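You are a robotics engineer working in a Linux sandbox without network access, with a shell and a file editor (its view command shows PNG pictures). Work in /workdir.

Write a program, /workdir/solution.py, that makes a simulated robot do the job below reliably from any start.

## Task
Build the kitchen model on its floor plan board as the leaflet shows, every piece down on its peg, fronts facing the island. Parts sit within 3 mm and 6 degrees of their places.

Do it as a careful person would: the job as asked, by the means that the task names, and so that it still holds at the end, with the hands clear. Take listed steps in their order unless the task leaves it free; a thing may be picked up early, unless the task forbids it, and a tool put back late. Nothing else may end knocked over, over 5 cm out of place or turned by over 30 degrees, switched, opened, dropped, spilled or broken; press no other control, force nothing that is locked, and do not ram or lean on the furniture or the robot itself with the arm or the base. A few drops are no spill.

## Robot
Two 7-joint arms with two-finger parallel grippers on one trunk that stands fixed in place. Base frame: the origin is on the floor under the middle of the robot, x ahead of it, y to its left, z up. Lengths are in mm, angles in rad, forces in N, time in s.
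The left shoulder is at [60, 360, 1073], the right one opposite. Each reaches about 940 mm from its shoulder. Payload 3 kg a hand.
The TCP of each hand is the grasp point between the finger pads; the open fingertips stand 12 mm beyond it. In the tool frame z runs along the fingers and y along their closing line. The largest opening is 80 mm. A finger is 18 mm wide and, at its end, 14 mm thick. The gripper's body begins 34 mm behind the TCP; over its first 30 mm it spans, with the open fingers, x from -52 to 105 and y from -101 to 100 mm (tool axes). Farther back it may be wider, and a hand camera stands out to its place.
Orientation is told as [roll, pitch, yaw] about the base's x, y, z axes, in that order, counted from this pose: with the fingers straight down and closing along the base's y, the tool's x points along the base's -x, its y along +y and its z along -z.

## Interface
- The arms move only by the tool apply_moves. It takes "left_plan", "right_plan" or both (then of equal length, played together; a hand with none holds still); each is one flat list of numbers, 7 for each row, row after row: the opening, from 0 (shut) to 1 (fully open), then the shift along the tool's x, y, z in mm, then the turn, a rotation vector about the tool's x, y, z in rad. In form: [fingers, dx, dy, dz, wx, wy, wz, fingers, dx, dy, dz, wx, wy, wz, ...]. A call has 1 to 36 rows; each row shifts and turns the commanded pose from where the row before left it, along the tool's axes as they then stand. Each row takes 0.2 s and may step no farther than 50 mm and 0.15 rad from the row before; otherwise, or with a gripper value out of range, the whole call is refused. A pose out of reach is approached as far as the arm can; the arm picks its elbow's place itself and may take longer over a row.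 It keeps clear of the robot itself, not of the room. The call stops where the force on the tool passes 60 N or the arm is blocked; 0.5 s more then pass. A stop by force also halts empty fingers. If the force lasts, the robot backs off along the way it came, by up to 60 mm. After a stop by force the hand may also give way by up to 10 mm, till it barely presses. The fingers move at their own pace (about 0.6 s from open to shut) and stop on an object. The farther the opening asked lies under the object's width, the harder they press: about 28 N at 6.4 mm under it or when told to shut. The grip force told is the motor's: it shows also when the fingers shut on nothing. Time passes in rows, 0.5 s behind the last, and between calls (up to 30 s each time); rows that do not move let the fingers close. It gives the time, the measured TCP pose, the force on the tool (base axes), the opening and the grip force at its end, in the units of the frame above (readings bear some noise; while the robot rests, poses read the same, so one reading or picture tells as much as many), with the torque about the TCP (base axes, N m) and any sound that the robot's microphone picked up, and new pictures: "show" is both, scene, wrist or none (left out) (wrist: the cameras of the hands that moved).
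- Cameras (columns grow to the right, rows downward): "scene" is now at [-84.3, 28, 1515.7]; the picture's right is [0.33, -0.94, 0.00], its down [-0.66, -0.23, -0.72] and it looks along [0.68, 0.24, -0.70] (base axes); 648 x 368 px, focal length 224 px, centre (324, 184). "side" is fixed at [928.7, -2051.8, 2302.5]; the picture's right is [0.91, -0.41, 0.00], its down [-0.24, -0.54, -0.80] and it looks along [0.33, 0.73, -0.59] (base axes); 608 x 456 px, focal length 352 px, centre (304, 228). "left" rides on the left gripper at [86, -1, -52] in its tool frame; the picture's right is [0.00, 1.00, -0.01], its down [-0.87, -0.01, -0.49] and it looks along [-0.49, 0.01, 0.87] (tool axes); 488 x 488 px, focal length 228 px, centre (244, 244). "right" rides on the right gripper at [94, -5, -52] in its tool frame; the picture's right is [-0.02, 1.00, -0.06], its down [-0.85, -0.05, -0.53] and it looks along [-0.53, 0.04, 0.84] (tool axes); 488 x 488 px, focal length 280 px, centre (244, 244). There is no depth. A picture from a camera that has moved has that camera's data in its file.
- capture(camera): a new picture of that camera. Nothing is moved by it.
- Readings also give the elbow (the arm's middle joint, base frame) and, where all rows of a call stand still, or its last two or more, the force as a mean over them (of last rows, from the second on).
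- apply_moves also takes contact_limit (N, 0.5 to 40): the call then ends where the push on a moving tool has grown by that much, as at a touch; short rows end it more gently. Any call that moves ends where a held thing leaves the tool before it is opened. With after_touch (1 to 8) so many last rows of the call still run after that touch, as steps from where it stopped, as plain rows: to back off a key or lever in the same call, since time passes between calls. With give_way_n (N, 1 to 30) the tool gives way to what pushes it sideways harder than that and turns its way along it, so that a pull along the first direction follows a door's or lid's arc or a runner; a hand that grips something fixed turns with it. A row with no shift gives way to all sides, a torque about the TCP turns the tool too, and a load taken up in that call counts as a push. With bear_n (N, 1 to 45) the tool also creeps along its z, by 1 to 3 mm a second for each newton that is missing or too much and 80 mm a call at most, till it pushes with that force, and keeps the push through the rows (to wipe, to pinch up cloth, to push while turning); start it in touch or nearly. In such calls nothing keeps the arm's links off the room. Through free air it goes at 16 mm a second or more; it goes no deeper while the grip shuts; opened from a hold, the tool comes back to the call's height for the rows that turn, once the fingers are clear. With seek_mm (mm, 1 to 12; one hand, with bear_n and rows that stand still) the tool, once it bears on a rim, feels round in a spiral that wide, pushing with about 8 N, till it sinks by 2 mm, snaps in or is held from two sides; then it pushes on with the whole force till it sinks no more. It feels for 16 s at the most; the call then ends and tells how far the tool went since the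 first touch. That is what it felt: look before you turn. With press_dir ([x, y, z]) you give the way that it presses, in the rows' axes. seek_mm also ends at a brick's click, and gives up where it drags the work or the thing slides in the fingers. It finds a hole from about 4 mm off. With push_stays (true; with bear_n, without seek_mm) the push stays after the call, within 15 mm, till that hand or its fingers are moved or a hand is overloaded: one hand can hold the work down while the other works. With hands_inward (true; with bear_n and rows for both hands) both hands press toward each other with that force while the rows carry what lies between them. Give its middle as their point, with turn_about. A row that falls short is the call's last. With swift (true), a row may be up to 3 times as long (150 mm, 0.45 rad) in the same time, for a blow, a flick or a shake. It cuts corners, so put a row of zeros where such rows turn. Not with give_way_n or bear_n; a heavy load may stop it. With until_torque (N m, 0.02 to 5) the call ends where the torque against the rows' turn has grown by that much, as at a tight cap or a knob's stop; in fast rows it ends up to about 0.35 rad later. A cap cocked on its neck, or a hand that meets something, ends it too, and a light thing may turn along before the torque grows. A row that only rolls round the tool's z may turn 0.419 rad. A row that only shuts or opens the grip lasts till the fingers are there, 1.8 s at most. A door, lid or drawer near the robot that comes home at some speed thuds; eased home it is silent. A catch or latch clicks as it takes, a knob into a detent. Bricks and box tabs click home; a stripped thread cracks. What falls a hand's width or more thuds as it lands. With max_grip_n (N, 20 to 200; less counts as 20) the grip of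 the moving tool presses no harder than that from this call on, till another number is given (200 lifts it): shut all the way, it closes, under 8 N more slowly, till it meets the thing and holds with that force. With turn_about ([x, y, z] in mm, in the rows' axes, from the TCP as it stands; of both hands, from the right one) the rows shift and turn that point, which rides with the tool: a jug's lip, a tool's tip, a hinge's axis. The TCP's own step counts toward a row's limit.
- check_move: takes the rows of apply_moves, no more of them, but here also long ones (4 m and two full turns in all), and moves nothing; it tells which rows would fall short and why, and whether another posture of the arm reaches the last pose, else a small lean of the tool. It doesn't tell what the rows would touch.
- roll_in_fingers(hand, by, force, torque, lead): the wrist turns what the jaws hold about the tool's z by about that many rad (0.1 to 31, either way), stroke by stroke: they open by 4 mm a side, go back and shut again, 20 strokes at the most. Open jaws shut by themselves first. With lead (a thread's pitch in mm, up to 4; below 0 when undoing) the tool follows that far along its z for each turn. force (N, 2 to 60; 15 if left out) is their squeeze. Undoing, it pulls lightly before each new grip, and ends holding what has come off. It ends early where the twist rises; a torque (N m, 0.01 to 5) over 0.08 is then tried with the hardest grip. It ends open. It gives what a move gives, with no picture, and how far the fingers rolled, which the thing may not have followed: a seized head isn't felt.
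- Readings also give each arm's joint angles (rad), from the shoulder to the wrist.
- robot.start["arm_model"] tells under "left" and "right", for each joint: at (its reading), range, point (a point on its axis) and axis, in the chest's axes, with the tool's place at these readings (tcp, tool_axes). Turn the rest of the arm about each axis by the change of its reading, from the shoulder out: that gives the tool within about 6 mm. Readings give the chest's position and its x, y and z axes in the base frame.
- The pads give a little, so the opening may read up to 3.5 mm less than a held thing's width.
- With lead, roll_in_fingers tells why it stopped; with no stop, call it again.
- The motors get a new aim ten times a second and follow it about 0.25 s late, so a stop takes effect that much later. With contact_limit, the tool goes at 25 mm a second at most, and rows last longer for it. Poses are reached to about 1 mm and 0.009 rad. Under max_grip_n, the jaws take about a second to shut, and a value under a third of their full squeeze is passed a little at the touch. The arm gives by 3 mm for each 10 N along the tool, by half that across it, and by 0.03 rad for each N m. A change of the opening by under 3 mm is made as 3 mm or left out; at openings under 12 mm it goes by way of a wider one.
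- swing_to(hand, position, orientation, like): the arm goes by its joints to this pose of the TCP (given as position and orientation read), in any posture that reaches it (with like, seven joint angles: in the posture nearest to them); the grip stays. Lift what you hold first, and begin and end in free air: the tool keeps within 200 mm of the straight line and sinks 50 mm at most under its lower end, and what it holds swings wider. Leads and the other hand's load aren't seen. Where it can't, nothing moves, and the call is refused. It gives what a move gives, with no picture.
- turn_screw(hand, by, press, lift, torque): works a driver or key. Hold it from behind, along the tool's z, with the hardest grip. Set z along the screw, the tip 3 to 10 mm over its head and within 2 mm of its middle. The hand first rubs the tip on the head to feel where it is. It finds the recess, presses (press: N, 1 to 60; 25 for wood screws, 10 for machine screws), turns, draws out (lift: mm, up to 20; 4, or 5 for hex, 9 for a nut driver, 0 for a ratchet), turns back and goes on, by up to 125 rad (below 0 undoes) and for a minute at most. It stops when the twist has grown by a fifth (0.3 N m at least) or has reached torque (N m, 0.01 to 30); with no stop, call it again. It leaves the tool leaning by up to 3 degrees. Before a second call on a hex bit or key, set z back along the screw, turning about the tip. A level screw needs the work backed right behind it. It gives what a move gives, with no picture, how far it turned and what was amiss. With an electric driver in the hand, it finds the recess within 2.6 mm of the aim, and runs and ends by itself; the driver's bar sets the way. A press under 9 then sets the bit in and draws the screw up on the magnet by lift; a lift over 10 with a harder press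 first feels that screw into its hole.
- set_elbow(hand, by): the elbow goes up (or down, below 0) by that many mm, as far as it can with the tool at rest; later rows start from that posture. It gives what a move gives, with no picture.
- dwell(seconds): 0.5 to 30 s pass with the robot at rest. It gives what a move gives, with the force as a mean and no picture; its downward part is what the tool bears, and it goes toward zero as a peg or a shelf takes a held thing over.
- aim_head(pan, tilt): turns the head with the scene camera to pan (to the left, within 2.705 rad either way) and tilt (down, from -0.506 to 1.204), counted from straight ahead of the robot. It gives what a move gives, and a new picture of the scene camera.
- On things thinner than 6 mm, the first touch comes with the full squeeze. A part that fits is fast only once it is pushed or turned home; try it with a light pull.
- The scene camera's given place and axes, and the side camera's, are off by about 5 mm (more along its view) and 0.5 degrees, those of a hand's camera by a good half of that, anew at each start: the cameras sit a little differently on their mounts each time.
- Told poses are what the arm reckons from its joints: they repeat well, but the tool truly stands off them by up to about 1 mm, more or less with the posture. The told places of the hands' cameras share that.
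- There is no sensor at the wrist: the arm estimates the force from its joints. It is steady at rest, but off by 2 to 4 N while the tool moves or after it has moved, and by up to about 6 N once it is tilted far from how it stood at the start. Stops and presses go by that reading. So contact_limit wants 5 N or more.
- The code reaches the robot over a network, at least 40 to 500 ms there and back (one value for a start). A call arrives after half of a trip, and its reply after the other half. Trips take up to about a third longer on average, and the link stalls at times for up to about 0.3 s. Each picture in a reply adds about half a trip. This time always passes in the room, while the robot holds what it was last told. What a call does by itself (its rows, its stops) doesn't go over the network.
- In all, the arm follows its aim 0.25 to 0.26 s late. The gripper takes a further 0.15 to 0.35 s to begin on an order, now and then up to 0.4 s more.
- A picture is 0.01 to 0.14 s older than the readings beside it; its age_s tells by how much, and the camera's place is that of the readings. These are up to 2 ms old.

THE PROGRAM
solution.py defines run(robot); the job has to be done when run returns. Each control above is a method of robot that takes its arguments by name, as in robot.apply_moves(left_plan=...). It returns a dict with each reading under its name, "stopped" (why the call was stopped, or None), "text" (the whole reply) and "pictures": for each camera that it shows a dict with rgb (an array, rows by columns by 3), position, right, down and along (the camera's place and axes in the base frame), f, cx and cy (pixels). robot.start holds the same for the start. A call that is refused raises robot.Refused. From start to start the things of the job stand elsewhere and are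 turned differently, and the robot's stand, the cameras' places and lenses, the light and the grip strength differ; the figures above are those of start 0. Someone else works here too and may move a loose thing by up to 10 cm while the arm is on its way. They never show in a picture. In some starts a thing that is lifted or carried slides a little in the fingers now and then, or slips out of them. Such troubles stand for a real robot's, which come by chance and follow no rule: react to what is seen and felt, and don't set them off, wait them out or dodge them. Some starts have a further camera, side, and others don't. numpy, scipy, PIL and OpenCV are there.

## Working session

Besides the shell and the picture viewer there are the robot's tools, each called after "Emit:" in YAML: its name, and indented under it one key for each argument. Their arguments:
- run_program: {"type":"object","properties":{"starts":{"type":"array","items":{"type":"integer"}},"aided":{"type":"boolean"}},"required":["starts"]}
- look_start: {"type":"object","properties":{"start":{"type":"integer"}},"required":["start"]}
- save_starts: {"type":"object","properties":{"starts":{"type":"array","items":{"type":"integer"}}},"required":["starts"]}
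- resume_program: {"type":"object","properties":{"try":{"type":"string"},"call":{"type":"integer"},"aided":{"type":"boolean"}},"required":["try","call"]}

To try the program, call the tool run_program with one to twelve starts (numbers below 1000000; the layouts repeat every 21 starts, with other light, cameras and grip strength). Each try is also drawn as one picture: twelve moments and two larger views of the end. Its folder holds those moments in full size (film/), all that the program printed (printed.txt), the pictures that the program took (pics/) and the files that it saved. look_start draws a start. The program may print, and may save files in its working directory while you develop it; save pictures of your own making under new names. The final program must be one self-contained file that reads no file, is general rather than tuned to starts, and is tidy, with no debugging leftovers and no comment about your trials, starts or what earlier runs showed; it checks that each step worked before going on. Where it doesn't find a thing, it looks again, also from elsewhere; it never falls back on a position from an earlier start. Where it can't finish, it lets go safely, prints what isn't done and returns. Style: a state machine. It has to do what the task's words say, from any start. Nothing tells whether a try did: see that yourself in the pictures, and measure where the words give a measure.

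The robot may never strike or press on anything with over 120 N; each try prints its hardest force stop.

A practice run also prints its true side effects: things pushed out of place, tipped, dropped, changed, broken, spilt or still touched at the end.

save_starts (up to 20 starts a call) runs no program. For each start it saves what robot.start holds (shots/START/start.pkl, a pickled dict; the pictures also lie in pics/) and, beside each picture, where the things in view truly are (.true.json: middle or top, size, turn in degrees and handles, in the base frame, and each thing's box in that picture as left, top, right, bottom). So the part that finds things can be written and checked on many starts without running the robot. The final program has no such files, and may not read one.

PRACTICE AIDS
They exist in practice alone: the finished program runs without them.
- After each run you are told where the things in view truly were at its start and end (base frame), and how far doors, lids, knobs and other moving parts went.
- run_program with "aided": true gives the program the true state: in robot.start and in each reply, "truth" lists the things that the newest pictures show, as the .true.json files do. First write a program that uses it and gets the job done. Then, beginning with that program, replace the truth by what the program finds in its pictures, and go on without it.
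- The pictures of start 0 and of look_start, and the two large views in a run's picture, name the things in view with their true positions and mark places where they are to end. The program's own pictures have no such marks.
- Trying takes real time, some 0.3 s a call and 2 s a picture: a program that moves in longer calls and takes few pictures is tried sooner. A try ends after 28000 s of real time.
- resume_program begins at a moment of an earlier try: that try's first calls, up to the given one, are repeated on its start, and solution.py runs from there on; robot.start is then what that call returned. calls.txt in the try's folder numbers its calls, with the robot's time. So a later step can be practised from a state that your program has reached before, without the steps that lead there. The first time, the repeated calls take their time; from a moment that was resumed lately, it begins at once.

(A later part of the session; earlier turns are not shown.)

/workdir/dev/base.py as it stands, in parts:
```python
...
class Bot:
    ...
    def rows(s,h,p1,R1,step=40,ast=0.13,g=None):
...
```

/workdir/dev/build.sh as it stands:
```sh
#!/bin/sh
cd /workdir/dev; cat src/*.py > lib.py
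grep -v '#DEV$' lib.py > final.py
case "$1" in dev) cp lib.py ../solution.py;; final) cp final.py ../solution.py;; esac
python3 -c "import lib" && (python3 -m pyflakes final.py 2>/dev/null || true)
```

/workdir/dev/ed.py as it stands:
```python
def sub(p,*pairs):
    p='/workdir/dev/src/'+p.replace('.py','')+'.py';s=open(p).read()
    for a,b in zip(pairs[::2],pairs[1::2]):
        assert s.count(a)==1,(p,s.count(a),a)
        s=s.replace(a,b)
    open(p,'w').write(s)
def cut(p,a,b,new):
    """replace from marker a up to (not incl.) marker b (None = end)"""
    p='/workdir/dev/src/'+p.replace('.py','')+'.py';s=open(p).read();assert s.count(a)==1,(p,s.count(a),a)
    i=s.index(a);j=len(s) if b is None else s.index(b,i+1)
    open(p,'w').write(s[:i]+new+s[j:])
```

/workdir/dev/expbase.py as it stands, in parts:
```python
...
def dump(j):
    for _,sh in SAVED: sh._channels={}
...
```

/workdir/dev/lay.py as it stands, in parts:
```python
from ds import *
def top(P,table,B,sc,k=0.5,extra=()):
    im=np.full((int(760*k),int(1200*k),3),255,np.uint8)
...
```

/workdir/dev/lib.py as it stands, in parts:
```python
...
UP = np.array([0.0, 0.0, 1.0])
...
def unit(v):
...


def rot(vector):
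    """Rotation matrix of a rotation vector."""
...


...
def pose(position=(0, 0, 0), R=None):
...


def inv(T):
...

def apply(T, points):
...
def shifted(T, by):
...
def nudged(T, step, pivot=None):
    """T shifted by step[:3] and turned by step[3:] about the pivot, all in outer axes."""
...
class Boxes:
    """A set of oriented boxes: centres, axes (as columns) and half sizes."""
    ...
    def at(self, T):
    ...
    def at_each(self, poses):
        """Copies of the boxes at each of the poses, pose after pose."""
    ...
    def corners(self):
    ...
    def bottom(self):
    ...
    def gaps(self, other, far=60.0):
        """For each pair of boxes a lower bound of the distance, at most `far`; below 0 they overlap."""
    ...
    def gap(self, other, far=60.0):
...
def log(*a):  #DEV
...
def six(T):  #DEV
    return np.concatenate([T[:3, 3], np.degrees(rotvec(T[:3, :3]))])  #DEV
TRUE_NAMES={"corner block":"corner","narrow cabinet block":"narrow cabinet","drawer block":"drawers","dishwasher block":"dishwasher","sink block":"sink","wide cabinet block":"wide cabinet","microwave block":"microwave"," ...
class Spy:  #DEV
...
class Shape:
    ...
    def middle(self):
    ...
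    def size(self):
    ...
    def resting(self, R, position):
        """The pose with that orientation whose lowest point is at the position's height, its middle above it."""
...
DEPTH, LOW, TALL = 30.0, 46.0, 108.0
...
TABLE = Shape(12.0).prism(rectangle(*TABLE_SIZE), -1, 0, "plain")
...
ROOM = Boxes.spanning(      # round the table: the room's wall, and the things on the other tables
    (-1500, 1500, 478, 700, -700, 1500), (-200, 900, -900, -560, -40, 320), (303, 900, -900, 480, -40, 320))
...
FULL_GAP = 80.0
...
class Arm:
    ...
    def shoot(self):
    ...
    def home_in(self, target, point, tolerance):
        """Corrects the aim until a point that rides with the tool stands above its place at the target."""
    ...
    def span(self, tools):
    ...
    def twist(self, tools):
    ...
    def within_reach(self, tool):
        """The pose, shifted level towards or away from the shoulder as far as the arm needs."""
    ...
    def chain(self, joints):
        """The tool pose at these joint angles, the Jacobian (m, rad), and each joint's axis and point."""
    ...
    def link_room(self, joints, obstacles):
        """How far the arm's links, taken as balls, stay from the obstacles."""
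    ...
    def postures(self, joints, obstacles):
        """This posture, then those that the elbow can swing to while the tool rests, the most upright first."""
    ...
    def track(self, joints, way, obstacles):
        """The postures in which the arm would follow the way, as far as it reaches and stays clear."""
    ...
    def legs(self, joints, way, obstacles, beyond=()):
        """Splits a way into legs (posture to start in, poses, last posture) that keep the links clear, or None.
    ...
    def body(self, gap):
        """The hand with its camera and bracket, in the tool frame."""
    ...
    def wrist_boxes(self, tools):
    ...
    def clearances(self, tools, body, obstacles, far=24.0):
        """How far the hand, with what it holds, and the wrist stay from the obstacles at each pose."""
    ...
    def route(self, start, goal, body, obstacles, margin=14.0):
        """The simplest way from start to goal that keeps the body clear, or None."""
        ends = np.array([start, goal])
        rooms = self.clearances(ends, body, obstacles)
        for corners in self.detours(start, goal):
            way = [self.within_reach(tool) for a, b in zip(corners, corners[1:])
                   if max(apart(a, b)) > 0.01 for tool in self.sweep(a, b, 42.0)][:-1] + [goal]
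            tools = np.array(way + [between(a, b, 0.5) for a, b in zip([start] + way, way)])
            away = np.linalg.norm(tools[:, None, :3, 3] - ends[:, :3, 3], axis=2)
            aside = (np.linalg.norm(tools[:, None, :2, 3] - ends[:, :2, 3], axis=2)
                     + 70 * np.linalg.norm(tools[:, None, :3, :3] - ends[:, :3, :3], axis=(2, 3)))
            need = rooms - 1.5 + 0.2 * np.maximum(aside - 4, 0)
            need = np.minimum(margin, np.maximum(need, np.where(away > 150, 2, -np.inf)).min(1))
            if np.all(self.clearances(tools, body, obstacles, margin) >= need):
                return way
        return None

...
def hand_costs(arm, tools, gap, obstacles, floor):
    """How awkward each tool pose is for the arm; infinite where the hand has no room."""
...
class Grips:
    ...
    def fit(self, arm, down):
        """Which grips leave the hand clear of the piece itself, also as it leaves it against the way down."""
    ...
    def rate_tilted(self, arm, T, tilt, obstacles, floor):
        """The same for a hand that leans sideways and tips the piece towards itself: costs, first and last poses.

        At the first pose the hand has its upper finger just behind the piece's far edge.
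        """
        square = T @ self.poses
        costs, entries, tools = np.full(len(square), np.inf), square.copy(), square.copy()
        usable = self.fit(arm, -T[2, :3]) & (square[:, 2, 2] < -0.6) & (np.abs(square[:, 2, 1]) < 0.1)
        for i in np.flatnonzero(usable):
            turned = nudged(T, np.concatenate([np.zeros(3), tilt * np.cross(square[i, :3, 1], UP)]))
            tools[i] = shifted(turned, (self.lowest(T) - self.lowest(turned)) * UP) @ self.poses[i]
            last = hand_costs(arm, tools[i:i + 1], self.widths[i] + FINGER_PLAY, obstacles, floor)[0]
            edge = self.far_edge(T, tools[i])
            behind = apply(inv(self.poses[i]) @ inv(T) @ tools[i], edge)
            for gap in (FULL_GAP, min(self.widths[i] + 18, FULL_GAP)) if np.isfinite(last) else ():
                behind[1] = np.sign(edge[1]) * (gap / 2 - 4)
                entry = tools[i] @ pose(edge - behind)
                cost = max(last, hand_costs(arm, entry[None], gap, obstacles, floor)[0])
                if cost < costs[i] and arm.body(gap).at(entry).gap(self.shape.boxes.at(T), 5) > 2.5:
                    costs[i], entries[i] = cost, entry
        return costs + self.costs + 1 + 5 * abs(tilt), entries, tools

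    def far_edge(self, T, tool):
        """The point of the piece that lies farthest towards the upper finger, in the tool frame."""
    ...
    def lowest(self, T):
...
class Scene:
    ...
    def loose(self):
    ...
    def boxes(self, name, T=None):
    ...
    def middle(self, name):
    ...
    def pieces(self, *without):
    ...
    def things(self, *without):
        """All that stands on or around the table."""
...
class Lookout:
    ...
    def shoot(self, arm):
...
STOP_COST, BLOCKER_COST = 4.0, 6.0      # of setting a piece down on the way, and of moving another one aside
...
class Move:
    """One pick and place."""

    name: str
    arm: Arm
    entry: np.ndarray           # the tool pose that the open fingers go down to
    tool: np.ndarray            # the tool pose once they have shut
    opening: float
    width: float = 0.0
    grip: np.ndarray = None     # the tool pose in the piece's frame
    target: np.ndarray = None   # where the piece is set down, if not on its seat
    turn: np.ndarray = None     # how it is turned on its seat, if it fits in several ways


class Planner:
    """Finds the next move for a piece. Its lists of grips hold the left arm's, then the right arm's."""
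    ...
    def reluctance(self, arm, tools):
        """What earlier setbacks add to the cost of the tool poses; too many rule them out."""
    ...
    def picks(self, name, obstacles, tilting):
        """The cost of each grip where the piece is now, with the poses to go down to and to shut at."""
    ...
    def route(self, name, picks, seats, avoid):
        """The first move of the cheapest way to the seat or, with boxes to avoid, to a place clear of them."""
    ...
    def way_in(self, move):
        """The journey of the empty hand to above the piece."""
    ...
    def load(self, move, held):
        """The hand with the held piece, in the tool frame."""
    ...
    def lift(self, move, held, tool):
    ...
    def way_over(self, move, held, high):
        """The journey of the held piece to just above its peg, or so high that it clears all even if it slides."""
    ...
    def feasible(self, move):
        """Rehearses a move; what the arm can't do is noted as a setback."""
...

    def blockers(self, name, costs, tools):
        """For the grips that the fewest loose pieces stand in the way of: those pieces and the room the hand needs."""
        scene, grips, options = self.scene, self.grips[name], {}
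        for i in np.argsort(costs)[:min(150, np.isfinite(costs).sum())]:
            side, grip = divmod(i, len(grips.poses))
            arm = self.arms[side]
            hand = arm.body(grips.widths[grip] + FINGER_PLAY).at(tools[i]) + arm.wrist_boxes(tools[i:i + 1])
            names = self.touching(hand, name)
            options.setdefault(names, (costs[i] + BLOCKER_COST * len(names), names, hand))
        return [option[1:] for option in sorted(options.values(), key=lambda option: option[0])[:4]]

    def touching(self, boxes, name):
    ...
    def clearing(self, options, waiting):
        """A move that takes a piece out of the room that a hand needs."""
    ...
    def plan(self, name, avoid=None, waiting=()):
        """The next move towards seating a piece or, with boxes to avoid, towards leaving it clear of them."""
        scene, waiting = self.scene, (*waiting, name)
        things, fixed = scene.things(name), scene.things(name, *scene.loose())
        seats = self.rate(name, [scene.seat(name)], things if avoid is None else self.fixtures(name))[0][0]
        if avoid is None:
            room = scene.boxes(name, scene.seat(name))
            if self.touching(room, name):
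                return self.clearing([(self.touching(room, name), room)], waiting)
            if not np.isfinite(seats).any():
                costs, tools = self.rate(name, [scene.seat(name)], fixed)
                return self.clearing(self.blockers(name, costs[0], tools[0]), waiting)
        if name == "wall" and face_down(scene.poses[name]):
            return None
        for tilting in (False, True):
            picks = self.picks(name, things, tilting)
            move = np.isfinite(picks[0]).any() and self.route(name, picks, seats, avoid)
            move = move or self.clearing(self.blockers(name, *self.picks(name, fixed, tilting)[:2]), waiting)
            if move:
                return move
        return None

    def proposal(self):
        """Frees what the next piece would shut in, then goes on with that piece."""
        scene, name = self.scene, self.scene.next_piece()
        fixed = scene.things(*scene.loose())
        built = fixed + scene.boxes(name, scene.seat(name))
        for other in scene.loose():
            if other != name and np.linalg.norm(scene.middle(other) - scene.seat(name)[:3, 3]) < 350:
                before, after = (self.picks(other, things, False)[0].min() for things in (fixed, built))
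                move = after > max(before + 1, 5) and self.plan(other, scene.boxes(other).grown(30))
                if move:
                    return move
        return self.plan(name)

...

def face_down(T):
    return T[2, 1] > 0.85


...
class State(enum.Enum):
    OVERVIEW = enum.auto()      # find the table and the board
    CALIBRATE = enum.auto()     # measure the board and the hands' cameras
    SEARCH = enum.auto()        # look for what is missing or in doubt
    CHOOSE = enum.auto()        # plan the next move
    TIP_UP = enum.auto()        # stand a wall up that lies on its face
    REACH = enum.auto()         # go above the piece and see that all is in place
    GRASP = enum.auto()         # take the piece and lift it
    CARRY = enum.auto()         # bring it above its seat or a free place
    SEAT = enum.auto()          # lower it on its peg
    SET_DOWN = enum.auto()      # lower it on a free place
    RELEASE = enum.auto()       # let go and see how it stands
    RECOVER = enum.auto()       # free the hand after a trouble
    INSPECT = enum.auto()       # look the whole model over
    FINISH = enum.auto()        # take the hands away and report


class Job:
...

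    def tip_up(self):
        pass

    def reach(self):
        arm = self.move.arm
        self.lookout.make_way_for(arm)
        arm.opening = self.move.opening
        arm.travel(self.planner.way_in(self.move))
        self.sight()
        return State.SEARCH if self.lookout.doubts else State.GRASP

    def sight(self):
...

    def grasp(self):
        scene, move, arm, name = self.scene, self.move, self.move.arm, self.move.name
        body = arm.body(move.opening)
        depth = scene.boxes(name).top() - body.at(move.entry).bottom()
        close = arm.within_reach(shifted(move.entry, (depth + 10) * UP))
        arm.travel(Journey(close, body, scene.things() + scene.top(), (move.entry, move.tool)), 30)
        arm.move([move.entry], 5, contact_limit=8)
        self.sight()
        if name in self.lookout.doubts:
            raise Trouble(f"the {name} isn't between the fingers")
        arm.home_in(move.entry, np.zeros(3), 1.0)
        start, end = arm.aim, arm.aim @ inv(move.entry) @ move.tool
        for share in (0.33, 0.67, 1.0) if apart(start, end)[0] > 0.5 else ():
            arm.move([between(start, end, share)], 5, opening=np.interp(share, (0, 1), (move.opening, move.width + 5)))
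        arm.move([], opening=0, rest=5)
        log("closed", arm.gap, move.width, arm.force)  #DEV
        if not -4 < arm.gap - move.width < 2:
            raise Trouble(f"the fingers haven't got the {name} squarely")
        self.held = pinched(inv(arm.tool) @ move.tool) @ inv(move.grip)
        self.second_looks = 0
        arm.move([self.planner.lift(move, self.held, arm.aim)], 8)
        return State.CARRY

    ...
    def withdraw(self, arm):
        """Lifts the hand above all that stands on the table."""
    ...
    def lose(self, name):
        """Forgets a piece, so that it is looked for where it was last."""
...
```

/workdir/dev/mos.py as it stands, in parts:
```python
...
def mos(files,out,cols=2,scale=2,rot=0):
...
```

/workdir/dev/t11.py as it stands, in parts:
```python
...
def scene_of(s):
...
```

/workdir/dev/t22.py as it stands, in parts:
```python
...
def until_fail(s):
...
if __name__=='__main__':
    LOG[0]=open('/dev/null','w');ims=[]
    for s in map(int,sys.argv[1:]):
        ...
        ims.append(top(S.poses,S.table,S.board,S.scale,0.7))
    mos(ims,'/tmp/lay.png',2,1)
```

```bash
cd /workdir/dev; cat > a.py <<'E'
from t22 import *
LOG[0]=open('/dev/null','w')
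S,arms,P,n=until_fail(4)
LOG[0]=sys.stdout
arm=arms[0]
for n in ('drawers','narrow cabinet'):
  G=P.grips[n];T=S.poses[n];rows=[]
  square=T@G.poses
  for tilt in (-.52,-.35,-.2,.2,.35,.52):
   for i in np.flatnonzero(G.fit(arm, -T[2, :3]) & (square[:, 2, 2] < -0.6) & (np.abs(square[:, 2, 1]) < 0.1)):
    turned = nudged(T, np.concatenate([np.zeros(3), tilt * np.cross(square[i, :3, 1], UP)]))
    t = shifted(turned, (G.lowest(T) - G.lowest(turned)) * UP) @ G.poses[i]
    b=arm.body(G.widths[i]+7).at(t)+arm.wrist_boxes(t[None])
    m=(b.gap(S.pieces(n),14),b.gap(ROOM.at(S.table),14),b.bottom()-S.floor,arm.span(t)-222+3.5,(2.72-arm.twist(t))*50+3.5)
    rows.append((min(m),tilt,G.widths[i],*G.poses[i,:3,3],*t[:3,2]*10,*m))
  print(n);print(np.array(sorted(rows)[::-1][:6]).round(1))
print(arm.model['range'][3],[ (q,np.linalg.norm(np.subtract(*arm.chain(np.array([0,0,0,q,0,1,0.]))[3][[4,0]]))) for q in arm.model['range'][3]])
E
python3 a.py | cut -c1-200
```

```text
drawers
[[13.1  0.5 24.2  0.   6.  38.4 -3.7  3.3 -8.7 14.  14.  13.9 13.1 70. ]
 [13.1 -0.5 24.2  0.   6.  38.4 -3.7  3.3 -8.7 14.  14.  13.9 13.1 51.9]
 [10.7  0.5 24.2  0.  -5.1 38.3 -5.3  1.3 -8.4 14.  10.7 11.1 48.3 70.6]
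 [ 9.2 -0.5 24.2  0.  -5.1 38.3 -5.3  1.3 -8.4 14.   9.2 11.6 48.3 51.3]
 [ 8.6  0.5 24.2  0.   0.  38.4 -3.7  3.3 -8.7 14.  14.  13.9  8.6 69.5]
 [ 8.6 -0.5 24.2  0.   0.  38.4 -3.7  3.3 -8.7 14.  14.  13.9  8.6 52.5]]
narrow cabinet
[[ 9.7  0.5 45.1 -0.6  0.7 35.4 -3.7  4.  -8.4 14.  10.7  9.7 48.2 55.8]
 [ 7.2 -0.5 45.1 -4.   5.  36.4 -2.5  6.1 -7.5 14.   7.2  7.6 21.9 69.2]
 [ 7.1  0.5 45.1 -4.   5.  36.4 -2.5  6.1 -7.5 14.  14.   7.1 21.9 52.7]
 [-0.4  0.4 45.1 -0.6  0.7 35.4 -2.3  3.5 -9.1 14.  -0.4 14.  18.9 58. ]
 [-3.  -0.5 45.1 -4.6  5.9 34.2 -1.1  7.8 -6.1 14.  14.  -3.   9.1 71.3]
 [-3.5  0.5 45.1 -4.6  5.9 34.2 -1.1  7.8 -6.1 14.  14.  -3.5  9.1 50.6]]
[0.1  3.04] [(np.float64(0.10472), np.float64(707.6179329275883)), (np.float64(3.03687), np.float64(212.51415028934412))]
```

```bash
cd /workdir/dev; cat > a.py <<'E'
from ed import *
sub('50_grips','min(self.widths[i] + 18, FULL_GAP))','min(self.widths[i] + 10 + 26 * abs(tilt), FULL_GAP))')
E
python3 a.py; sh build.sh; export OMP_NUM_THREADS=1; (python3 t11.py 2 10 & python3 t11.py 4 18; wait); grep -h "^move" /tmp/t11_2.log /tmp/t11_4.log | grep -v " 0.0$" | cut -c1-200
```

```text
2 22 8 micr<nar pant<nar draw left<wal hob
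10 18 7 draw wall~
4 21 32 oven<nar frid<nar micr<nar NARROW CABINET!! slab
18 22 8 micr<cor draw wall~ oven pant hob
move wall left tool [422.28 493.34 832.14] [-0.11  0.3  -0.95] 28.185 80.0 grip [-38.94  -6.58  86.06] to [662.83 179.84 756.27] True 0.2
move wall left tool [443.63 466.99 836.28] [ 0.05  0.49 -0.87] 29.352 80.0 grip [ 27.94  -6.85 101.17] to [666.05 224.45 759.74] True 0.52
```

```bash
cd /workdir/dev; cat > a.py <<'E'
from t22 import *
LOG[0]=open('/dev/null','w')
S,arms,P,n=until_fail(4)
pickle.dump((S.poses,S.seated),open('/tmp/s4.pkl','wb'))
LOG[0]=sys.stdout
arm=arms[0]
n='drawers';G=P.grips[n];T=S.poses[n];square=T@G.poses;ob=S.things(n)
for tilt in (-.52,.52):
   for i in np.flatnonzero(G.fit(arm, -T[2, :3]) & (square[:, 2, 2] < -0.6) & (np.abs(square[:, 2, 1]) < 0.1)):
    turned = nudged(T, np.concatenate([np.zeros(3), tilt * np.cross(square[i, :3, 1], UP)]))
    t = shifted(turned, (G.lowest(T) - G.lowest(turned)) * UP) @ G.poses[i]
    last=hand_costs(arm,t[None],G.widths[i]+7,ob,S.floor)[0]
    if not np.isfinite(last): continue
    edge=G.far_edge(T,t);behind = apply(inv(G.poses[i]) @ inv(T) @ t, edge);gap=G.widths[i]+10+26*.52
    behind[1] = np.sign(edge[1]) * (gap / 2 - 4);entry = t @ pose(edge - behind)
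    b=arm.body(gap).at(entry)
    print(last,G.poses[i,:3,3],edge,behind,b.gaps(G.shape.boxes.at(T),5).min(1)[:5],b.gap(S.pieces(n),14),b.gap(ROOM.at(S.table),14),b.bottom()-S.floor,arm.span(entry))
E
python3 a.py | cut -c1-220
```

```text
2.639303520503995 [ 0.    0.91 38.25] [-11.2  -28.82  15.73] [-15.57 -19.88  -0.61] [4.   4.52 5.   5.   5.  ] 10.184858783309352 -6.660435008250573 -2.162010245876786 267.5818758459307
2.124068353075813 [ 0.   -5.07 38.25] [ -5.42 -28.82  14.18] [ -9.8  -19.88  -2.16] [4.   4.52 5.   5.   5.  ] 10.97458921256316 -2.568608430291505 -2.1620102458768997 262.62030733033885
3.0898039768146823 [ 0.    0.   24.94] [-13.98 -28.82  -1.02] [-13.98 -19.88 -17.94] [5.   1.42 5.   5.   4.02] 8.822082562069411 5.15928126288523 -12.051536993610512 225.68153433088014
2.149031594393808 [ 0.    0.   38.37] [-13.98 -28.82  12.41] [-13.98 -19.88  -4.5 ] [4. 5. 5. 5. 5.] 14.0 10.027435545592624 -0.3918839457876402 223.27326611638028
3.3088799905068855 [ 0.   -5.98 24.94] [ -8.   -28.82  -1.02] [ -8.   -19.88 -17.94] [5.   1.42 5.   5.   4.02] 14.0 9.251107840844355 -12.051536993610512 221.17796694647737
2.369478399904707 [ 0.   -5.98 38.37] [ -8.   -28.82  12.41] [ -8.   -19.88  -4.5 ] [4. 5. 5. 5. 5.] 14.0 14.0 -0.3918839457876402 218.72011678607154
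2.86813451029084 [ 0.    5.98 24.94] [-19.96 -28.82  -1.02] [-19.96 -19.88 -17.94] [5.   1.42 5.   5.   4.02] 4.170796522396309 1.067454684926048 -12.051536993610512 230.23458944107156
1.9260354967424125 [ 0.    5.98 38.37] [-19.96 -28.82  12.41] [-19.96 -19.88  -4.5 ] [4. 5. 5. 5. 5.] 14.0 5.935608967633584 -0.3918839457876402 227.87444481431993
3.155075153612632 [ 4.84  4.2  36.4 ] [  2.63 -32.79  17.37] [ -8.79 -26.26  -2.4 ] [4.   3.64 5.   5.   5.  ] -1.2178153261920315 1.2412141591491093 -10.9677697855833 256.8353486449206
3.3578265595687027 [ 4.84 -4.2  36.4 ] [ -2.63 -32.79  17.37] [  8.79 -26.26  -2.4 ] [4.   3.64 5.   5.   5.  ] 3.3436973644299925 9.377079403016879 -10.967769785583187 251.43463014483737
2.299535758307858 [ 0.    0.91 38.25] [11.2  28.82 15.73] [15.57 19.88 -0.61] [4.52 4.   5.   5.   5.  ] 10.184858783309387 -5.160540745636922 -2.162010245876786 267.5818758459307
1.7909749196793439 [ 0.   -5.07 38.25] [ 5.42 28.82 14.18] [ 9.8  19.88 -2.16] [4.52 4.   5.   5.   5.  ] 9.222989067387537 -1.068714167677939 -2.1620102458768997 262.62030733033885
3.0096548000941903 [ 0.    0.   24.94] [13.98 28.82 -1.02] [ 13.98  19.88 -17.94] [1.42 5.   5.   5.   4.02] 8.82208256206944 5.79210907521815 -12.051536993610512 225.68153433088014
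2.0209931788468616 [ 0.    0.   38.37] [13.98 28.82 12.41] [13.98 19.88 -4.5 ] [5. 4. 5. 5. 5.] 14.0 10.6602633579256 -0.3918839457876402 223.2732661163803
3.2376496829673003 [ 0.   -5.98 24.94] [ 8.   28.82 -1.02] [  8.    19.88 -17.94] [1.42 5.   5.   5.   4.02] 12.559654544714075 9.883935653177275 -12.051536993610512 221.17796694647737
2.2504817471975462 [ 0.   -5.98 38.37] [ 8.   28.82 12.41] [ 8.   19.88 -4.5 ] [5. 4. 5. 5. 5.] 14.0 14.0 -0.3918839457876402 218.7201167860715
2.7793666011543277 [ 0.    5.98 24.94] [19.96 28.82 -1.02] [ 19.96  19.88 -17.94] [1.42 5.   5.   5.   4.02] 4.170796522396355 1.70028249725911 -12.051536993610512 230.23458944107156
1.789251865139212 [ 0.    5.98 38.37] [19.96 28.82 12.41] [19.96 19.88 -4.5 ] [5. 4. 5. 5. 5.] 14.0 6.568436779966532 -0.3918839457876402 227.87444481431993
2.626668381143832 [ 4.84  4.2  36.4 ] [-2.63 32.79 17.37] [ 8.79 26.26 -2.4 ] [3.64 4.   5.   5.   5.  ] -1.2186510025169461 2.104426460953647 -11.464649923427032 256.8353486449206
3.878734994050314 [ 4.84 -4.2  36.4 ] [ 2.63 32.79 17.37] [-8.79 26.26 -2.4 ] [3.64 4.   5.   5.   5.  ] 3.3436973644300423 14.0 -11.464649923426919 251.43463014483737
```

```bash
cd /workdir/dev; cat > a.py <<'E'
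from ed import *
sub('50_grips','''            for gap in (FULL_GAP, min(self.widths[i] + 10 + 26 * abs(tilt), FULL_GAP)) if np.isfinite(last) else ():
                behind[1] = np.sign(edge[1]) * (gap / 2 - 4)
''','''            narrow = min(self.widths[i] + 8 + 26 * abs(tilt), FULL_GAP)
            for gap, depth in ((FULL_GAP, behind[2]), (narrow, 2)) if np.isfinite(last) else ():
                behind[1:] = np.sign(edge[1]) * (gap / 2 - 4), depth
''')
E
python3 a.py; sh build.sh; export OMP_NUM_THREADS=1; (python3 t11.py 2 10 & python3 t11.py 4 18; wait); grep -h "^move" /tmp/t11_2.log /tmp/t11_4.log | grep -v " 0.0$" | cut -c1-200
```

```text
2 22 7 micr<nar pant<nar draw left<wal hob
10 18 6 draw wall~
4 20 29 oven<nar x x x x x x x x x x NARROW CABINET!! frid<wid slab
18 22 8 micr<cor draw wall~ oven pant hob
move wall left tool [422.28 493.34 832.14] [-0.11  0.3  -0.95] 28.185 80.0 grip [-38.94  -6.58  86.06] to [662.83 179.84 756.27] True 0.2
move drawers left tool [268.21 502.15 765.66] [-0.37  0.33 -0.87] 24.232 45.752 grip [ 0.    5.98 24.94] to [602.45 156.93 738.  ] False 0.52
move drawers left tool [268.21 502.15 765.66] [-0.37  0.33 -0.87] 24.232 45.752 grip [ 0.    5.98 24.94] to [421.83 156.75 749.18] False 0.52
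move drawers left tool [268.21 502.15 765.66] [-0.37  0.33 -0.87] 24.232 45.752 grip [ 0.    5.98 24.94] to [421.83 156.75 749.18] False 0.52
move drawers left tool [268.21 502.15 765.66] [-0.37  0.33 -0.87] 24.232 45.752 grip [ 0.    5.98 24.94] to [421.83 156.75 749.18] False 0.52
move drawers left tool [268.21 502.15 765.66] [-0.37  0.33 -0.87] 24.232 45.752 grip [ 0.    5.98 24.94] to [471.53 281.37 738.  ] False 0.52
move drawers left tool [268.21 502.15 765.66] [-0.37  0.33 -0.87] 24.232 45.752 grip [ 0.    5.98 24.94] to [485.58 -63.67 738.  ] False 0.52
move drawers left tool [268.21 502.15 765.66] [-0.37  0.33 -0.87] 24.232 45.752 grip [ 0.    5.98 24.94] to [485.58 -63.67 738.  ] False 0.52
move drawers left tool [268.21 502.15 765.66] [-0.37  0.33 -0.87] 24.232 45.752 grip [ 0.    5.98 24.94] to [300.99 161.61 738.  ] False 0.52
move drawers left tool [268.21 502.15 765.66] [-0.37  0.33 -0.87] 24.232 45.752 grip [ 0.    5.98 24.94] to [421.83 156.75 749.18] False 0.52
move drawers left tool [268.21 502.15 765.66] [-0.37  0.33 -0.87] 24.232 45.752 grip [ 0.    5.98 24.94] to [421.83 156.75 749.18] False 0.52
move wall left tool [443.63 466.99 836.28] [ 0.05  0.49 -0.87] 29.352 80.0 grip [ 27.94  -6.85 101.17] to [666.05 224.45 759.74] True 0.52
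```

```bash
cd /workdir/dev; grep -A2 "^move drawers" /tmp/t11_4.log | grep -v ^move | head -12; cat > a.py <<'E'
from t22 import *
S,arms=scene_of(4);S.poses,S.seated=pickle.load(open('/tmp/s4.pkl','rb'));P=Planner(S,arms)
m=P.proposal();arm=m.arm;J=P.way_in(m)
print(six(J.goal),six(m.entry),six(m.tool),[arm.span(t).round() for t in (J.goal,*J.beyond)])
ob=J.obstacles+arm.other_arm
way=arm.route(arm.aim,J.goal,J.body,ob+J.cushion);print(len(way))
L=arm.legs(arm.joints,way,ob);q=L[-1][-1];print(q,arm.link_room(q,ob));print(arm.model['range'].T)
for p in arm.postures(q,ob):
    tr=arm.track(p,J.beyond,ob);t2=arm.track(p,J.beyond,Boxes());print(p,len(tr),len(t2),len(J.beyond),[arm.link_room(x,ob).round() for x in t2],t2[-1:] )
E
python3 a.py | cut -c1-260
```

```text
  rehearsal fails route 1
infeasible [ 602.45  150.95  762.94 -127.28 -127.28   -0.  ]
--
  rehearsal fails route 1
infeasible [ 427.01  153.76  774.12  -46.59 -173.87   -0.  ]
--
  rehearsal fails route 1
infeasible [ 427.81  156.75  774.12   -0.   -180.     -0.  ]
--
  rehearsal fails route 1
infeasible [ 424.82  151.57  774.12  -90.   -155.88   -0.  ]
--
route drawers 6.463 6.914
move drawers left tool [268.21 502.15 765.66] [-0.37  0.33 -0.87] 24.232 45.752 grip [ 0.    5.98 24.94] to [471.53 281.37 738.  ] False 0.52
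[ 273.23  509.81  890.09   66.4  -149.13  -39.67] [ 262.91  506.93  773.23   66.4  -149.13  -39.67] [ 268.21  502.15  765.66   66.4  -149.13  -39.67] [np.float64(217.0), np.float64(214.0), np.float64(214.0), np.float64(219.0), np.float64(226.0), np.float64(233
21
[-0.65 -0.39  0.31  3.   -0.49  0.82  0.85] 89.14479120443008
[[-2.86 -1.73 -2.86  0.1  -2.86 -0.58 -3.65]
 [ 2.86  1.73  2.86  3.04  2.86  3.12  2.08]]
[-0.65 -0.39  0.31  3.   -0.49  0.82  0.85] 5 5 5 [np.float64(81.0), np.float64(70.0), np.float64(56.0), np.float64(34.0), np.float64(27.0)] [array([-0.86,  0.22,  0.35,  2.87, -1.19,  0.61,  1.5 ])]
[-0.35 -0.37 -0.04  2.99 -0.64  0.88  0.96] 5 5 5 [np.float64(74.0), np.float64(66.0), np.float64(57.0), np.float64(47.0), np.float64(51.0)] [array([-0.44,  0.2 , -0.04,  2.88, -1.11,  0.54,  1.45])]
[-0.5  -0.37  0.13  3.   -0.57  0.85  0.91] 5 5 5 [np.float64(77.0), np.float64(68.0), np.float64(57.0), np.float64(46.0), np.float64(41.0)] [array([-0.64,  0.2 ,  0.15,  2.87, -1.15,  0.57,  1.47])]
[-0.19 -0.37 -0.21  2.98 -0.7   0.91  1.01] 5 5 5 [np.float64(71.0), np.float64(65.0), np.float64(57.0), np.float64(49.0), np.float64(52.0)] [array([-0.24,  0.2 , -0.22,  2.89, -1.07,  0.5 ,  1.42])]
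[-0.65 -0.39  0.31  3.   -0.49  0.82  0.85] 5 5 5 [np.float64(81.0), np.float64(70.0), np.float64(56.0), np.float64(34.0), np.float64(27.0)] [array([-0.86,  0.22,  0.35,  2.87, -1.19,  0.61,  1.5 ])]
[-0.04 -0.39 -0.38  2.97 -0.77  0.95  1.05] 5 5 5 [np.float64(68.0), np.float64(63.0), np.float64(57.0), np.float64(51.0), np.float64(54.0)] [array([-0.05,  0.21, -0.41,  2.89, -1.02,  0.47,  1.39])]
[-0.79 -0.41  0.47  3.01 -0.39  0.79  0.78] 4 5 5 [np.float64(86.0), np.float64(72.0), np.float64(56.0), np.float64(20.0), np.float64(9.0)] [array([-1.1 ,  0.24,  0.57,  2.86, -1.24,  0.67,  1.52])]
[-0.92 -0.45  0.64  3.02 -0.29  0.77  0.71] 3 5 5 [np.float64(99.0), np.float64(84.0), np.float64(42.0), np.float64(-40.0), np.float64(-54.0)] [array([-1.6 ,  0.42,  1.02,  2.85, -1.38,  0.88,  1.59])]
[ 0.12 -0.41 -0.55  2.96 -0.83  1.    1.1 ] 5 5 5 [np.float64(57.0), np.float64(62.0), np.float64(58.0), np.float64(53.0), np.float64(57.0)] [array([ 0.15,  0.23, -0.59,  2.9 , -0.95,  0.43,  1.35])]
[-1.03 -0.5   0.79  3.02 -0.16  0.75  0.62] 3 5 5 [np.float64(99.0), np.float64(84.0), np.float64(42.0), np.float64(-40.0), np.float64(-54.0)] [array([-1.6 ,  0.42,  1.02,  2.85, -1.38,  0.88,  1.59])]
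[-1.12 -0.55  0.93  3.02 -0.02  0.74  0.52] 3 5 5 [np.float64(99.0), np.float64(84.0), np.float64(38.0), np.float64(-30.0), np.float64(-45.0)] [array([-1.55,  0.39,  0.98,  2.85, -1.36,  0.85,  1.58])]
[-1.2  -0.62  1.06  3.02  0.13  0.75  0.42] 5 5 5 [np.float64(129.0), np.float64(124.0), np.float64(119.0), np.float64(110.0), np.float64(102.0)] [array([-2.22, -0.51,  2.16,  2.97,  0.2 ,  0.25,  0.56])]
[ 0.27 -0.46 -0.72  2.96 -0.9   1.06  1.15] 5 5 5 [np.float64(37.0), np.float64(54.0), np.float64(58.0), np.float64(57.0), np.float64(62.0)] [array([ 0.36,  0.27, -0.76,  2.92, -0.85,  0.38,  1.28])]
[-1.27 -0.7   1.18  3.02  0.29  0.77  0.31] 5 5 5 [np.float64(128.0), np.float64(124.0), np.float64(119.0), np.float64(110.0), np.float64(102.0)] [array([-2.22, -0.51,  2.16,  2.97,  0.2 ,  0.25,  0.56])]
[-1.32 -0.79  1.29  3.01  0.45  0.8   0.19] 5 5 5 [np.float64(137.0), np.float64(134.0), np.float64(126.0), np.float64(98.0), np.float64(91.0)] [array([-2.15, -0.57,  2.18,  2.96,  0.48,  0.28,  0.37])]
[-1.36 -0.89  1.38  2.99  0.6   0.86  0.08] 5 5 5 [np.float64(145.0), np.float64(144.0), np.float64(117.0), np.float64(88.0), np.float64(81.0)] [array([-2.04, -0.68,  2.19,  2.92,  0.79,  0.36,  0.15])]
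[-1.39 -1.02  1.46  2.98  0.75  0.94 -0.02] 5 5 5 [np.float64(152.0), np.float64(142.0), np.float64(113.0), np.float64(84.0), np.float64(78.0)] [array([-1.9 , -0.84,  2.15,  2.89,  1.08,  0.51, -0.04])]
```

```bash
cd /workdir/dev; cat > a.py <<'E'
from t22 import *
S,arms=scene_of(4);S.poses,S.seated=pickle.load(open('/tmp/s4.pkl','rb'));P=Planner(S,arms)
m=P.proposal();arm=m.arm;held=inv(m.grip);st=P.lift(m,held,m.tool);J=P.way_over(m,held,True)
ob=J.obstacles+arm.other_arm
ts=np.array([arm.within_reach(shifted(st,h*UP)) for h in (0,15,30,50,70,95,120,145,220)])
print(ts[:,:3,3].round().T);print(arm.clearances(ts,J.body,ob),arm.clearances(ts,J.body,ROOM.at(S.table)),arm.clearances(ts,J.body,S.pieces('drawers')))
E
python3 a.py | cut -c1-260
```

```text
route drawers 6.463 6.914
move drawers left tool [268.21 502.15 765.66] [-0.37  0.33 -0.87] 24.232 45.752 grip [ 0.    5.98 24.94] to [471.53 281.37 738.  ] False 0.52
[[ 268.  271.  273.  275.  275.  273.  268.  268.  268.]
 [ 502.  503.  503.  504.  504.  503.  502.  502.  502.]
 [ 809.  824.  839.  859.  879.  904.  929.  954. 1029.]]
[13.49 13.03 12.6  12.29 12.27 12.68 13.49 13.49 13.49] [13.49 13.03 12.6  12.29 12.27 12.68 13.49 13.49 13.49] [16.84 20.08 19.87 24.   24.   24.   24.   24.   24.  ]
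```

```bash
cd /workdir/dev; cat > a.py <<'E'
from ed import *
sub('40_arm','need = rooms - 1.5 + 0.2','need = np.minimum(rooms - 1.5, 0.7 * rooms) + 0.2')
sub('50_grips','cost = max(last, hand_costs(arm, entry[None], gap, obstacles, floor)[0])','cost = max(last, hand_costs(arm, entry[None], gap, obstacles, floor)[0]) + abs(depth - kept) / 20',
'for gap, depth in ((FULL_GAP, behind[2]), (narrow, 2))','for gap, depth in ((FULL_GAP, kept), (narrow, 2))',
'narrow = min(self.widths[i] + 8 + 26 * abs(tilt), FULL_GAP)','kept, narrow = behind[2], min(self.widths[i] + 8 + 26 * abs(tilt), FULL_GAP)')
E
python3 a.py; sh build.sh; export OMP_NUM_THREADS=1; (python3 t11.py 2 10 & python3 t11.py 4 18; wait); grep -h "^move" /tmp/t11_2.log /tmp/t11_4.log | grep -v " 0.0$" | cut -c1-200
```

```text
2 22 7 micr<nar pant<nar draw left<wal hob
4 21 14 oven<nar draw~<nar frid<wid slab
10 18 6 draw wall~
18 22 8 micr<cor draw wall~ oven pant hob
move wall left tool [422.28 493.34 832.14] [-0.11  0.3  -0.95] 28.185 80.0 grip [-38.94  -6.58  86.06] to [662.83 179.84 756.27] True 0.2
move drawers left tool [273.17 497.69 777.32] [-0.37  0.33 -0.87] 24.232 45.752 grip [ 0.    5.98 38.37] to [602.45 156.93 738.  ] False 0.52
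move wall left tool [443.63 466.99 836.28] [ 0.05  0.49 -0.87] 29.352 80.0 grip [ 27.94  -6.85 101.17] to [666.05 224.45 759.74] True 0.52
```

```bash
cd /workdir/dev; cat >> src/50_grips.py <<'E'


# ---------------------------------------------------------------- a wall on its face
# It is wider than the hand opens. The shut fingers press on an edge of its back and roll it up over its cupboards;
# it falls against the hand, which then backs off and lets it down on its side or head.

TIP_EDGES = (   # a point of the edge that it rolls over, the way out from there, and a cost
    ((49, -22, 84), (1, 0, 0), 0), ((-49, -22, 84), (-1, 0, 0), 0),
    ((0, -22, TALL), (0, 0, 1), 1), ((-24, -22, TALL), (0, 0, 1), 1.5), ((24, -22, TALL), (0, 0, 1), 1.5))
TIP_ANGLES = np.radians([0, 9, 18, 26, 36, 46, 56, 66, 78])
TIP_BITE = 8.0      # how far the fingertips reach over the edge


def face_down(T):
    return T[2, 1] > 0.85


def tipping_poses(T, shape, pivot, out, camera_side, roll):
    """The poses of the wall and of the tool that touches it, from how it lies to past its balance; and the way out."""
    outward = unit(T[:3, :3] @ out * [1, 1, 0])
    axis, slope = np.cross(UP, outward), np.cross(T[:3, 1], UP)
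    hinge = np.append(apply(T, pivot)[:2], apply(T, shape.hull)[:, 2].min())
    edge = pivot + [0, shape.size[1], 0]
    upright_hand = np.column_stack([camera_side * outward, -camera_side * axis, -UP]) @ rot([roll, 0, 0])
    walls, tools = [T], []
    for angle in np.maximum(TIP_ANGLES, -slope @ axis):
        walls.append(pose(hinge, rot(angle * axis) @ rot(slope) @ T[:3, :3]) @ pose(-pivot))
    for wall in walls:
        angle = np.arcsin(wall[:3, 1] @ outward)
        lean = np.clip(angle + 0.14, 0.14, 0.45 if camera_side > 0 else 0.75)
        bite = TIP_BITE * (angle > lean)
        fingertip = np.array([camera_side * (TIP_BITE - bite - 9), 14 * np.sign(roll), 12])
        tools.append(pose(apply(wall, edge - bite * out), rot(lean * axis) @ upright_hand) @ pose(-fingertip))
    return np.array(walls), np.array(tools), outward
E
cat > a.py <<'E'
from ed import *
cut('65_plan','\n\ndef face_down(T):',None,'')
sub('65_plan','''    """One pick and place."""''','''    """One pick and place or, with a stroke in place of a grip, the tipping of the wall."""''',
'''if it fits in several ways
''','''if it fits in several ways
    stroke: np.ndarray = None   # tool poses, counted from the entry
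''',
'''    def blockers(self, name, costs, tools):''','''    def tippings(self, obstacles):
        """The ways to tip the wall up that are clear of the obstacles, the cheapest first: cost, move and its room."""
        scene, shape, options = self.scene, self.scene.kit["wall"], []
        for arm, (pivot, out, cost), camera_side, roll in itertools.product(
                self.arms, TIP_EDGES, (1, -1), (0, -0.15, 0.15, -0.3, 0.3)):
            walls, tools, outward = tipping_poses(scene.poses["wall"], shape, scene.scale * np.array(pivot),
                                                  np.array(out), camera_side, roll)
            tools = np.array([*tools, shifted(tools[-1], 26 * outward)])
            cost += (hand_costs(arm, tools, 0, obstacles, scene.floor).max() + self.reluctance(arm, tools[-1])
                     + 5 * abs(roll) + 2 * (camera_side < 0))
            standing = shape.resting(rot(np.cross(walls[-1, :3, 1], outward)) @ walls[-1, :3, :3], np.append(
                (apply(walls[-1], shape.middle) + 5 * outward)[:2], scene.boxes("wall").bottom() + 1))
            room = shape.boxes.at(standing)
            if (np.isfinite(cost) and room.gap(obstacles, 5) > 0.5
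                    and all(arm.body(0)[4:].at(tool).gap(shape.boxes.at(wall), 5) > 2 for wall, tool in zip(walls[:-1], tools))):
                angles = np.arcsin(walls[:, :3, 1] @ outward)
                stroke = [shifted(tool, -4 * np.cos(angle) * UP - 4.4 * angle * outward) for tool, angle in zip(tools, angles)]
                move = Move("wall", arm, tools[0], tools[-1], 0.0, stroke=inv(tools[0]) @ [*stroke[1:], tools[-1]])
                options.append((cost, move, room + arm.body(0).at_each(tools) + arm.wrist_boxes(tools)))
                options[-1][1].note = arm.hand, pivot, camera_side, roll, room.gap(obstacles).round()  #DEV
        return sorted(options, key=lambda option: option[0])

    def tipping(self, waiting):
        """The move that tips the wall up, or one that makes room for that."""
        options = [(cost, move, self.touching(room, "wall"), room)
                   for cost, move, room in self.tippings(self.scene.things(*self.scene.loose()))]
        for _, move, names, room in sorted(options, key=lambda option: option[0] + BLOCKER_COST * len(option[2]))[:5]:
            log("tipping", _, move.note, names)  #DEV
            move = self.clearing([(names, room)], waiting) if names else move
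            if move:
                return move
        return None

    def ease(self, name, obstacles):
        """The cost of the easiest way to get at a piece."""
        if name == "wall" and face_down(self.scene.poses[name]):
            return min((option[0] for option in self.tippings(obstacles)), default=np.inf)
        return self.picks(name, obstacles, False)[0].min()

    def blockers(self, name, costs, tools):''',
'(costs[i] + BLOCKER_COST * len(names), names, hand))','(costs[i] + BLOCKER_COST * (len(names) + ("wall" in names)), names, hand))',
'''face_down(scene.poses[name]):
            return None
''','''face_down(scene.poses[name]):
            return self.tipping(waiting)
''','(self.picks(other, things, False)[0].min() for things in (fixed, built))','(self.ease(other, things) for things in (fixed, built))')
sub('70_job','''    def tip_up(self):
        pass

''','','''        return State.SEARCH if self.lookout.doubts else State.GRASP
''','''        if self.lookout.doubts:
            return State.SEARCH
        return State.GRASP if self.move.stroke is None else State.TIP_UP
''','''    def grasp(self):
        scene, move, arm, name = self.scene, self.move, self.move.arm, self.move.name
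''','''    def go_down(self, height):
        """Brings the hand to that height above the move's entry, and sees that the piece is still there."""
        scene, move, arm, name = self.scene, self.move, self.move.arm, self.move.name
''','''        arm.move([move.entry], 5, contact_limit=8)
''','''        arm.move([shifted(move.entry, height * UP)], 5, contact_limit=8)
''','''isn't between the fingers")
        arm.home_in(move.entry, np.zeros(3), 1.0)
''','''isn't at the fingers")
        arm.home_in(shifted(move.entry, height * UP), np.zeros(3), 1.0)

    def tip_up(self):
        arm, height = self.move.arm, 4.0
        self.go_down(height)
        entry = shifted(arm.aim, (self.move.entry[2, 3] - arm.tool[2, 3]) * UP)
        stroke = entry @ self.move.stroke
        for part in ([entry], stroke[:1], stroke[1:4], stroke[4:6], stroke[6:-1], stroke[-1:]): arm.move(part, 2, turn=0.05); log("stroke", six(inv(arm.aim) @ arm.tool), arm.force); self.lookout.shoot(arm)  #DEV
        if 0:  #DEV
            arm.move([entry, *stroke], 2, turn=0.05)
        self.planner.setbacks.append((arm.hand, self.move.tool, 1.5))
        self.withdraw(arm)
        self.lose("wall")
        return State.SEARCH

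    def grasp(self):
        move, arm, name = self.move, self.move.arm, self.move.name
        self.go_down(0)
''','''    TIP_UP = enum.auto()        # stand a wall up that lies on its face
''','','''    GRASP = enum.auto() ''','''    TIP_UP = enum.auto()        # stand a wall up that lies on its face
    GRASP = enum.auto() ''')
E
python3 a.py; sh build.sh; cat sv.py t21.py; grep -n "def true_poses" -A14 ds.py
```

```text
"""surveys: name -> shots, empty scene, arms, truth"""
from rl import *
import ds,lib
def survey(k):
    if k.isdigit():
        s=int(k);d=ds.calibrated(s);S=Scene(ds.TT[s],d['board'],d['scale']);S.leaflet=pickle.load(open(f'/workdir/data/leaf{s}.pkl','rb'))
        shots=[x.balance(S.table,S.screens()+S.boxes('board')[:1]) for x in d['shots']]
        return shots,S,[Arm(ds.Rb(d),h) for h in HANDS],{ds.NAMES.get(n):t for n,t in d['truth'].items()}
    R=Run(k);B,sc=recal(R);ns=R.ns()[16:39];shots=[R.shot(n) for n in ns];S=R.scene(ns[0]);S.measure(B,sc);S.leaflet=find_leaflet(shots,S.table);T={}
    for n in ns: T.update(R.truth(n))
    return shots,S,R.arms(),T
ALL=[str(s) for s in ds.SS]+['012_start16','012_start17']+[f'013_start{s}' for s in (0,2,4,6,7,10,17,18,19)]
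from sv import *
lib.LOG[0]=open('/dev/null','w')
for k in ALL[int(sys.argv[1])::2] if len(sys.argv[1])==1 else sys.argv[1:]:
    shots,S,arms,T=survey(k);L=Lookout(S,arms);se=Search(shots,S);c=np.array(T['wall']['centre']);sh=S.kit['wall']
    for n in FAMILIES[0]:
        if n in T: S.poses[n]=ds.tpose(T[n])
    G=sorted((g for way in L.ways_to_rest('wall',False) for g in se.guesses('wall',*way,2)),key=lambda g:-g[0])
    ok=lambda P:np.linalg.norm(apply(P,sh.middle)-c)<12
    C=se.candidates('wall',L.ways_to_rest('wall',False),2)
    print(k,'tilt',T['wall']['tilt'],'guess',[round(float(max([g[0] for g in G if ok(g[1])==w],default=0)),2) for w in (1,0)],'merit',[round(float(max([g[0] for g in C if ok(g[1])==w],default=0)),2) for w in (1,0)],flush=True)
47:def true_poses(truth,sc):
48-    P={};st=list(STOOLS)
49-    for t in truth:
50-        n=NAMES.get(t['name'])
51-        if n is None or t['tilt']>5: continue
52-        T=tpose(t)
53-        if n=='wall': T=T@pose((0,7*sc,0))
54-        if n=='stool':
55-            if not st: continue
56-            n=st.pop()
57-        P[n]=T
58-    return P
59-def reshot(d):
60-    s=Shot.__new__(Shot);s.__dict__.update(d);s._channels={};s._likeness={};s.white=np.percentile(s.rgb[::8, ::8], 60, axis=(0, 1));b=Boxes();b.__dict__.update(d['blockers']);s.blockers=b;return s
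61-def runlog(name):
```

```bash
cd /workdir/dev; cat > t23.py <<'E'
from t11 import *
LOG[0]=open('/dev/null','w')
for s in (1,5,8,13,14,20,21):
    S,arms=scene_of(s);P=Planner(S,arms);T=S.poses['wall'];t=load(s)['truth']['cupboard wall block']
    print(s,'tilt',np.degrees(np.arccos(T[2,2])).round(1),t['tilt'],'side',np.degrees(np.arcsin(T[2,0])).round(1),(S.middle('wall')-t['centre']).round(1),'bottom',(S.boxes('wall').bottom()-S.floor).round(1),'rest gap',S.boxes('wall').gap(S.boxes('rest')).round(1))
    t0=time.time();o=P.tippings(S.things(*S.loose()))
    for c,m,room in o[:4]: print('   ',round(c,1),m.note,P.touching(room,'wall'),P.feasible(m))
    print('   n',len(o),round(time.time()-t0,1))
E
python3 t23.py | sed 's/np.float64//g'
```

```text
1 tilt 98.0 98 side -0.7 [-0.1  0.1 -1.1] bottom -1.5 rest gap -2.9
   n 0 0.1
5 tilt 86.1 86 side 0.1 [-0.1  0.2 -0.6] bottom -0.3 rest gap 1.0
   n 0 0.1
8 tilt 78.6 78 side -5.2 [ 0.1  0.9 -0.7] bottom -0.3 rest gap 0.0
   n 0 0.1
13 tilt 78.8 78 side 7.6 [-1.4 -0.2 -0.7] bottom -1.1 rest gap 1.6
    3.3 ('left', (-49, -22, 84), 1, -0.3, (60.0)) () True
   n 1 0.1
14 tilt 87.4 87 side 0.1 [-0.4 -0.5 -0.4] bottom -0.3 rest gap 2.5
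    1.0 ('left', (49, -22, 84), 1, 0, (60.0)) ('corner', 'fridge', 'oven', 'left stool') True
    1.8 ('left', (49, -22, 84), 1, 0.15, (60.0)) ('corner', 'fridge', 'oven', 'left stool') True
    1.8 ('left', (49, -22, 84), 1, -0.15, (60.0)) ('fridge', 'oven', 'left stool') True
    2.6 ('left', (49, -22, 84), 1, 0.3, (60.0)) ('corner', 'fridge', 'oven', 'left stool') True
   n 10 0.2
20 tilt 87.6 87 side 0.0 [-0.6  0.1 -0.1] bottom -0.8 rest gap 1.4
   n 0 0.1
21 tilt 98.1 98 side -0.6 [-0.   0.1  0.4] bottom 5.1 rest gap 0.3
   n 0 0.1
```

```bash
cd /workdir/dev; cat > a.py <<'E'
from t11 import *
from mos import mos
ims=[]
for s in (1,5,8,13,14,20,21):
    S,arms=scene_of(s);c=S.middle('wall');k=1.0;n=440
    im=np.full((n,n,3),255,np.uint8)
    px=lambda p:np.int32(np.round(np.stack([n/2-(p[...,1]-c[1])*k,n/2-(p[...,0]-c[0])*k],-1)))
    def bx(b,col,th=1):
        for cs in b.corners(): cv2.polylines(im,[cv2.convexHull(px(cs))],True,col,th)
    bx(TABLE.boxes.at(S.table),(0,0,0),2);bx(S.boxes('board'),(200,150,50));bx(S.boxes('rest'),(0,140,255),2);bx(S.boxes('wall'),(255,0,0),2)
    for m in S.loose():
        if m!='wall': bx(S.boxes(m),(90,90,90));cv2.putText(im,m[:3],tuple(map(int,px(S.middle(m))-[10,-3])),0,.35,(0,0,0))
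    a=arms[0].shoulder;cv2.arrowedLine(im,(30,50),tuple(map(int,np.array([30,50])+25*unit(px(a)-px(c)))),(0,150,0),2)
    cv2.putText(im,str(s),(5,20),0,.7,(0,0,0));ims.append(im)
mos(ims,'/tmp/lay.png',4,1)
E
python3 a.py
```

```text
(no output)
```

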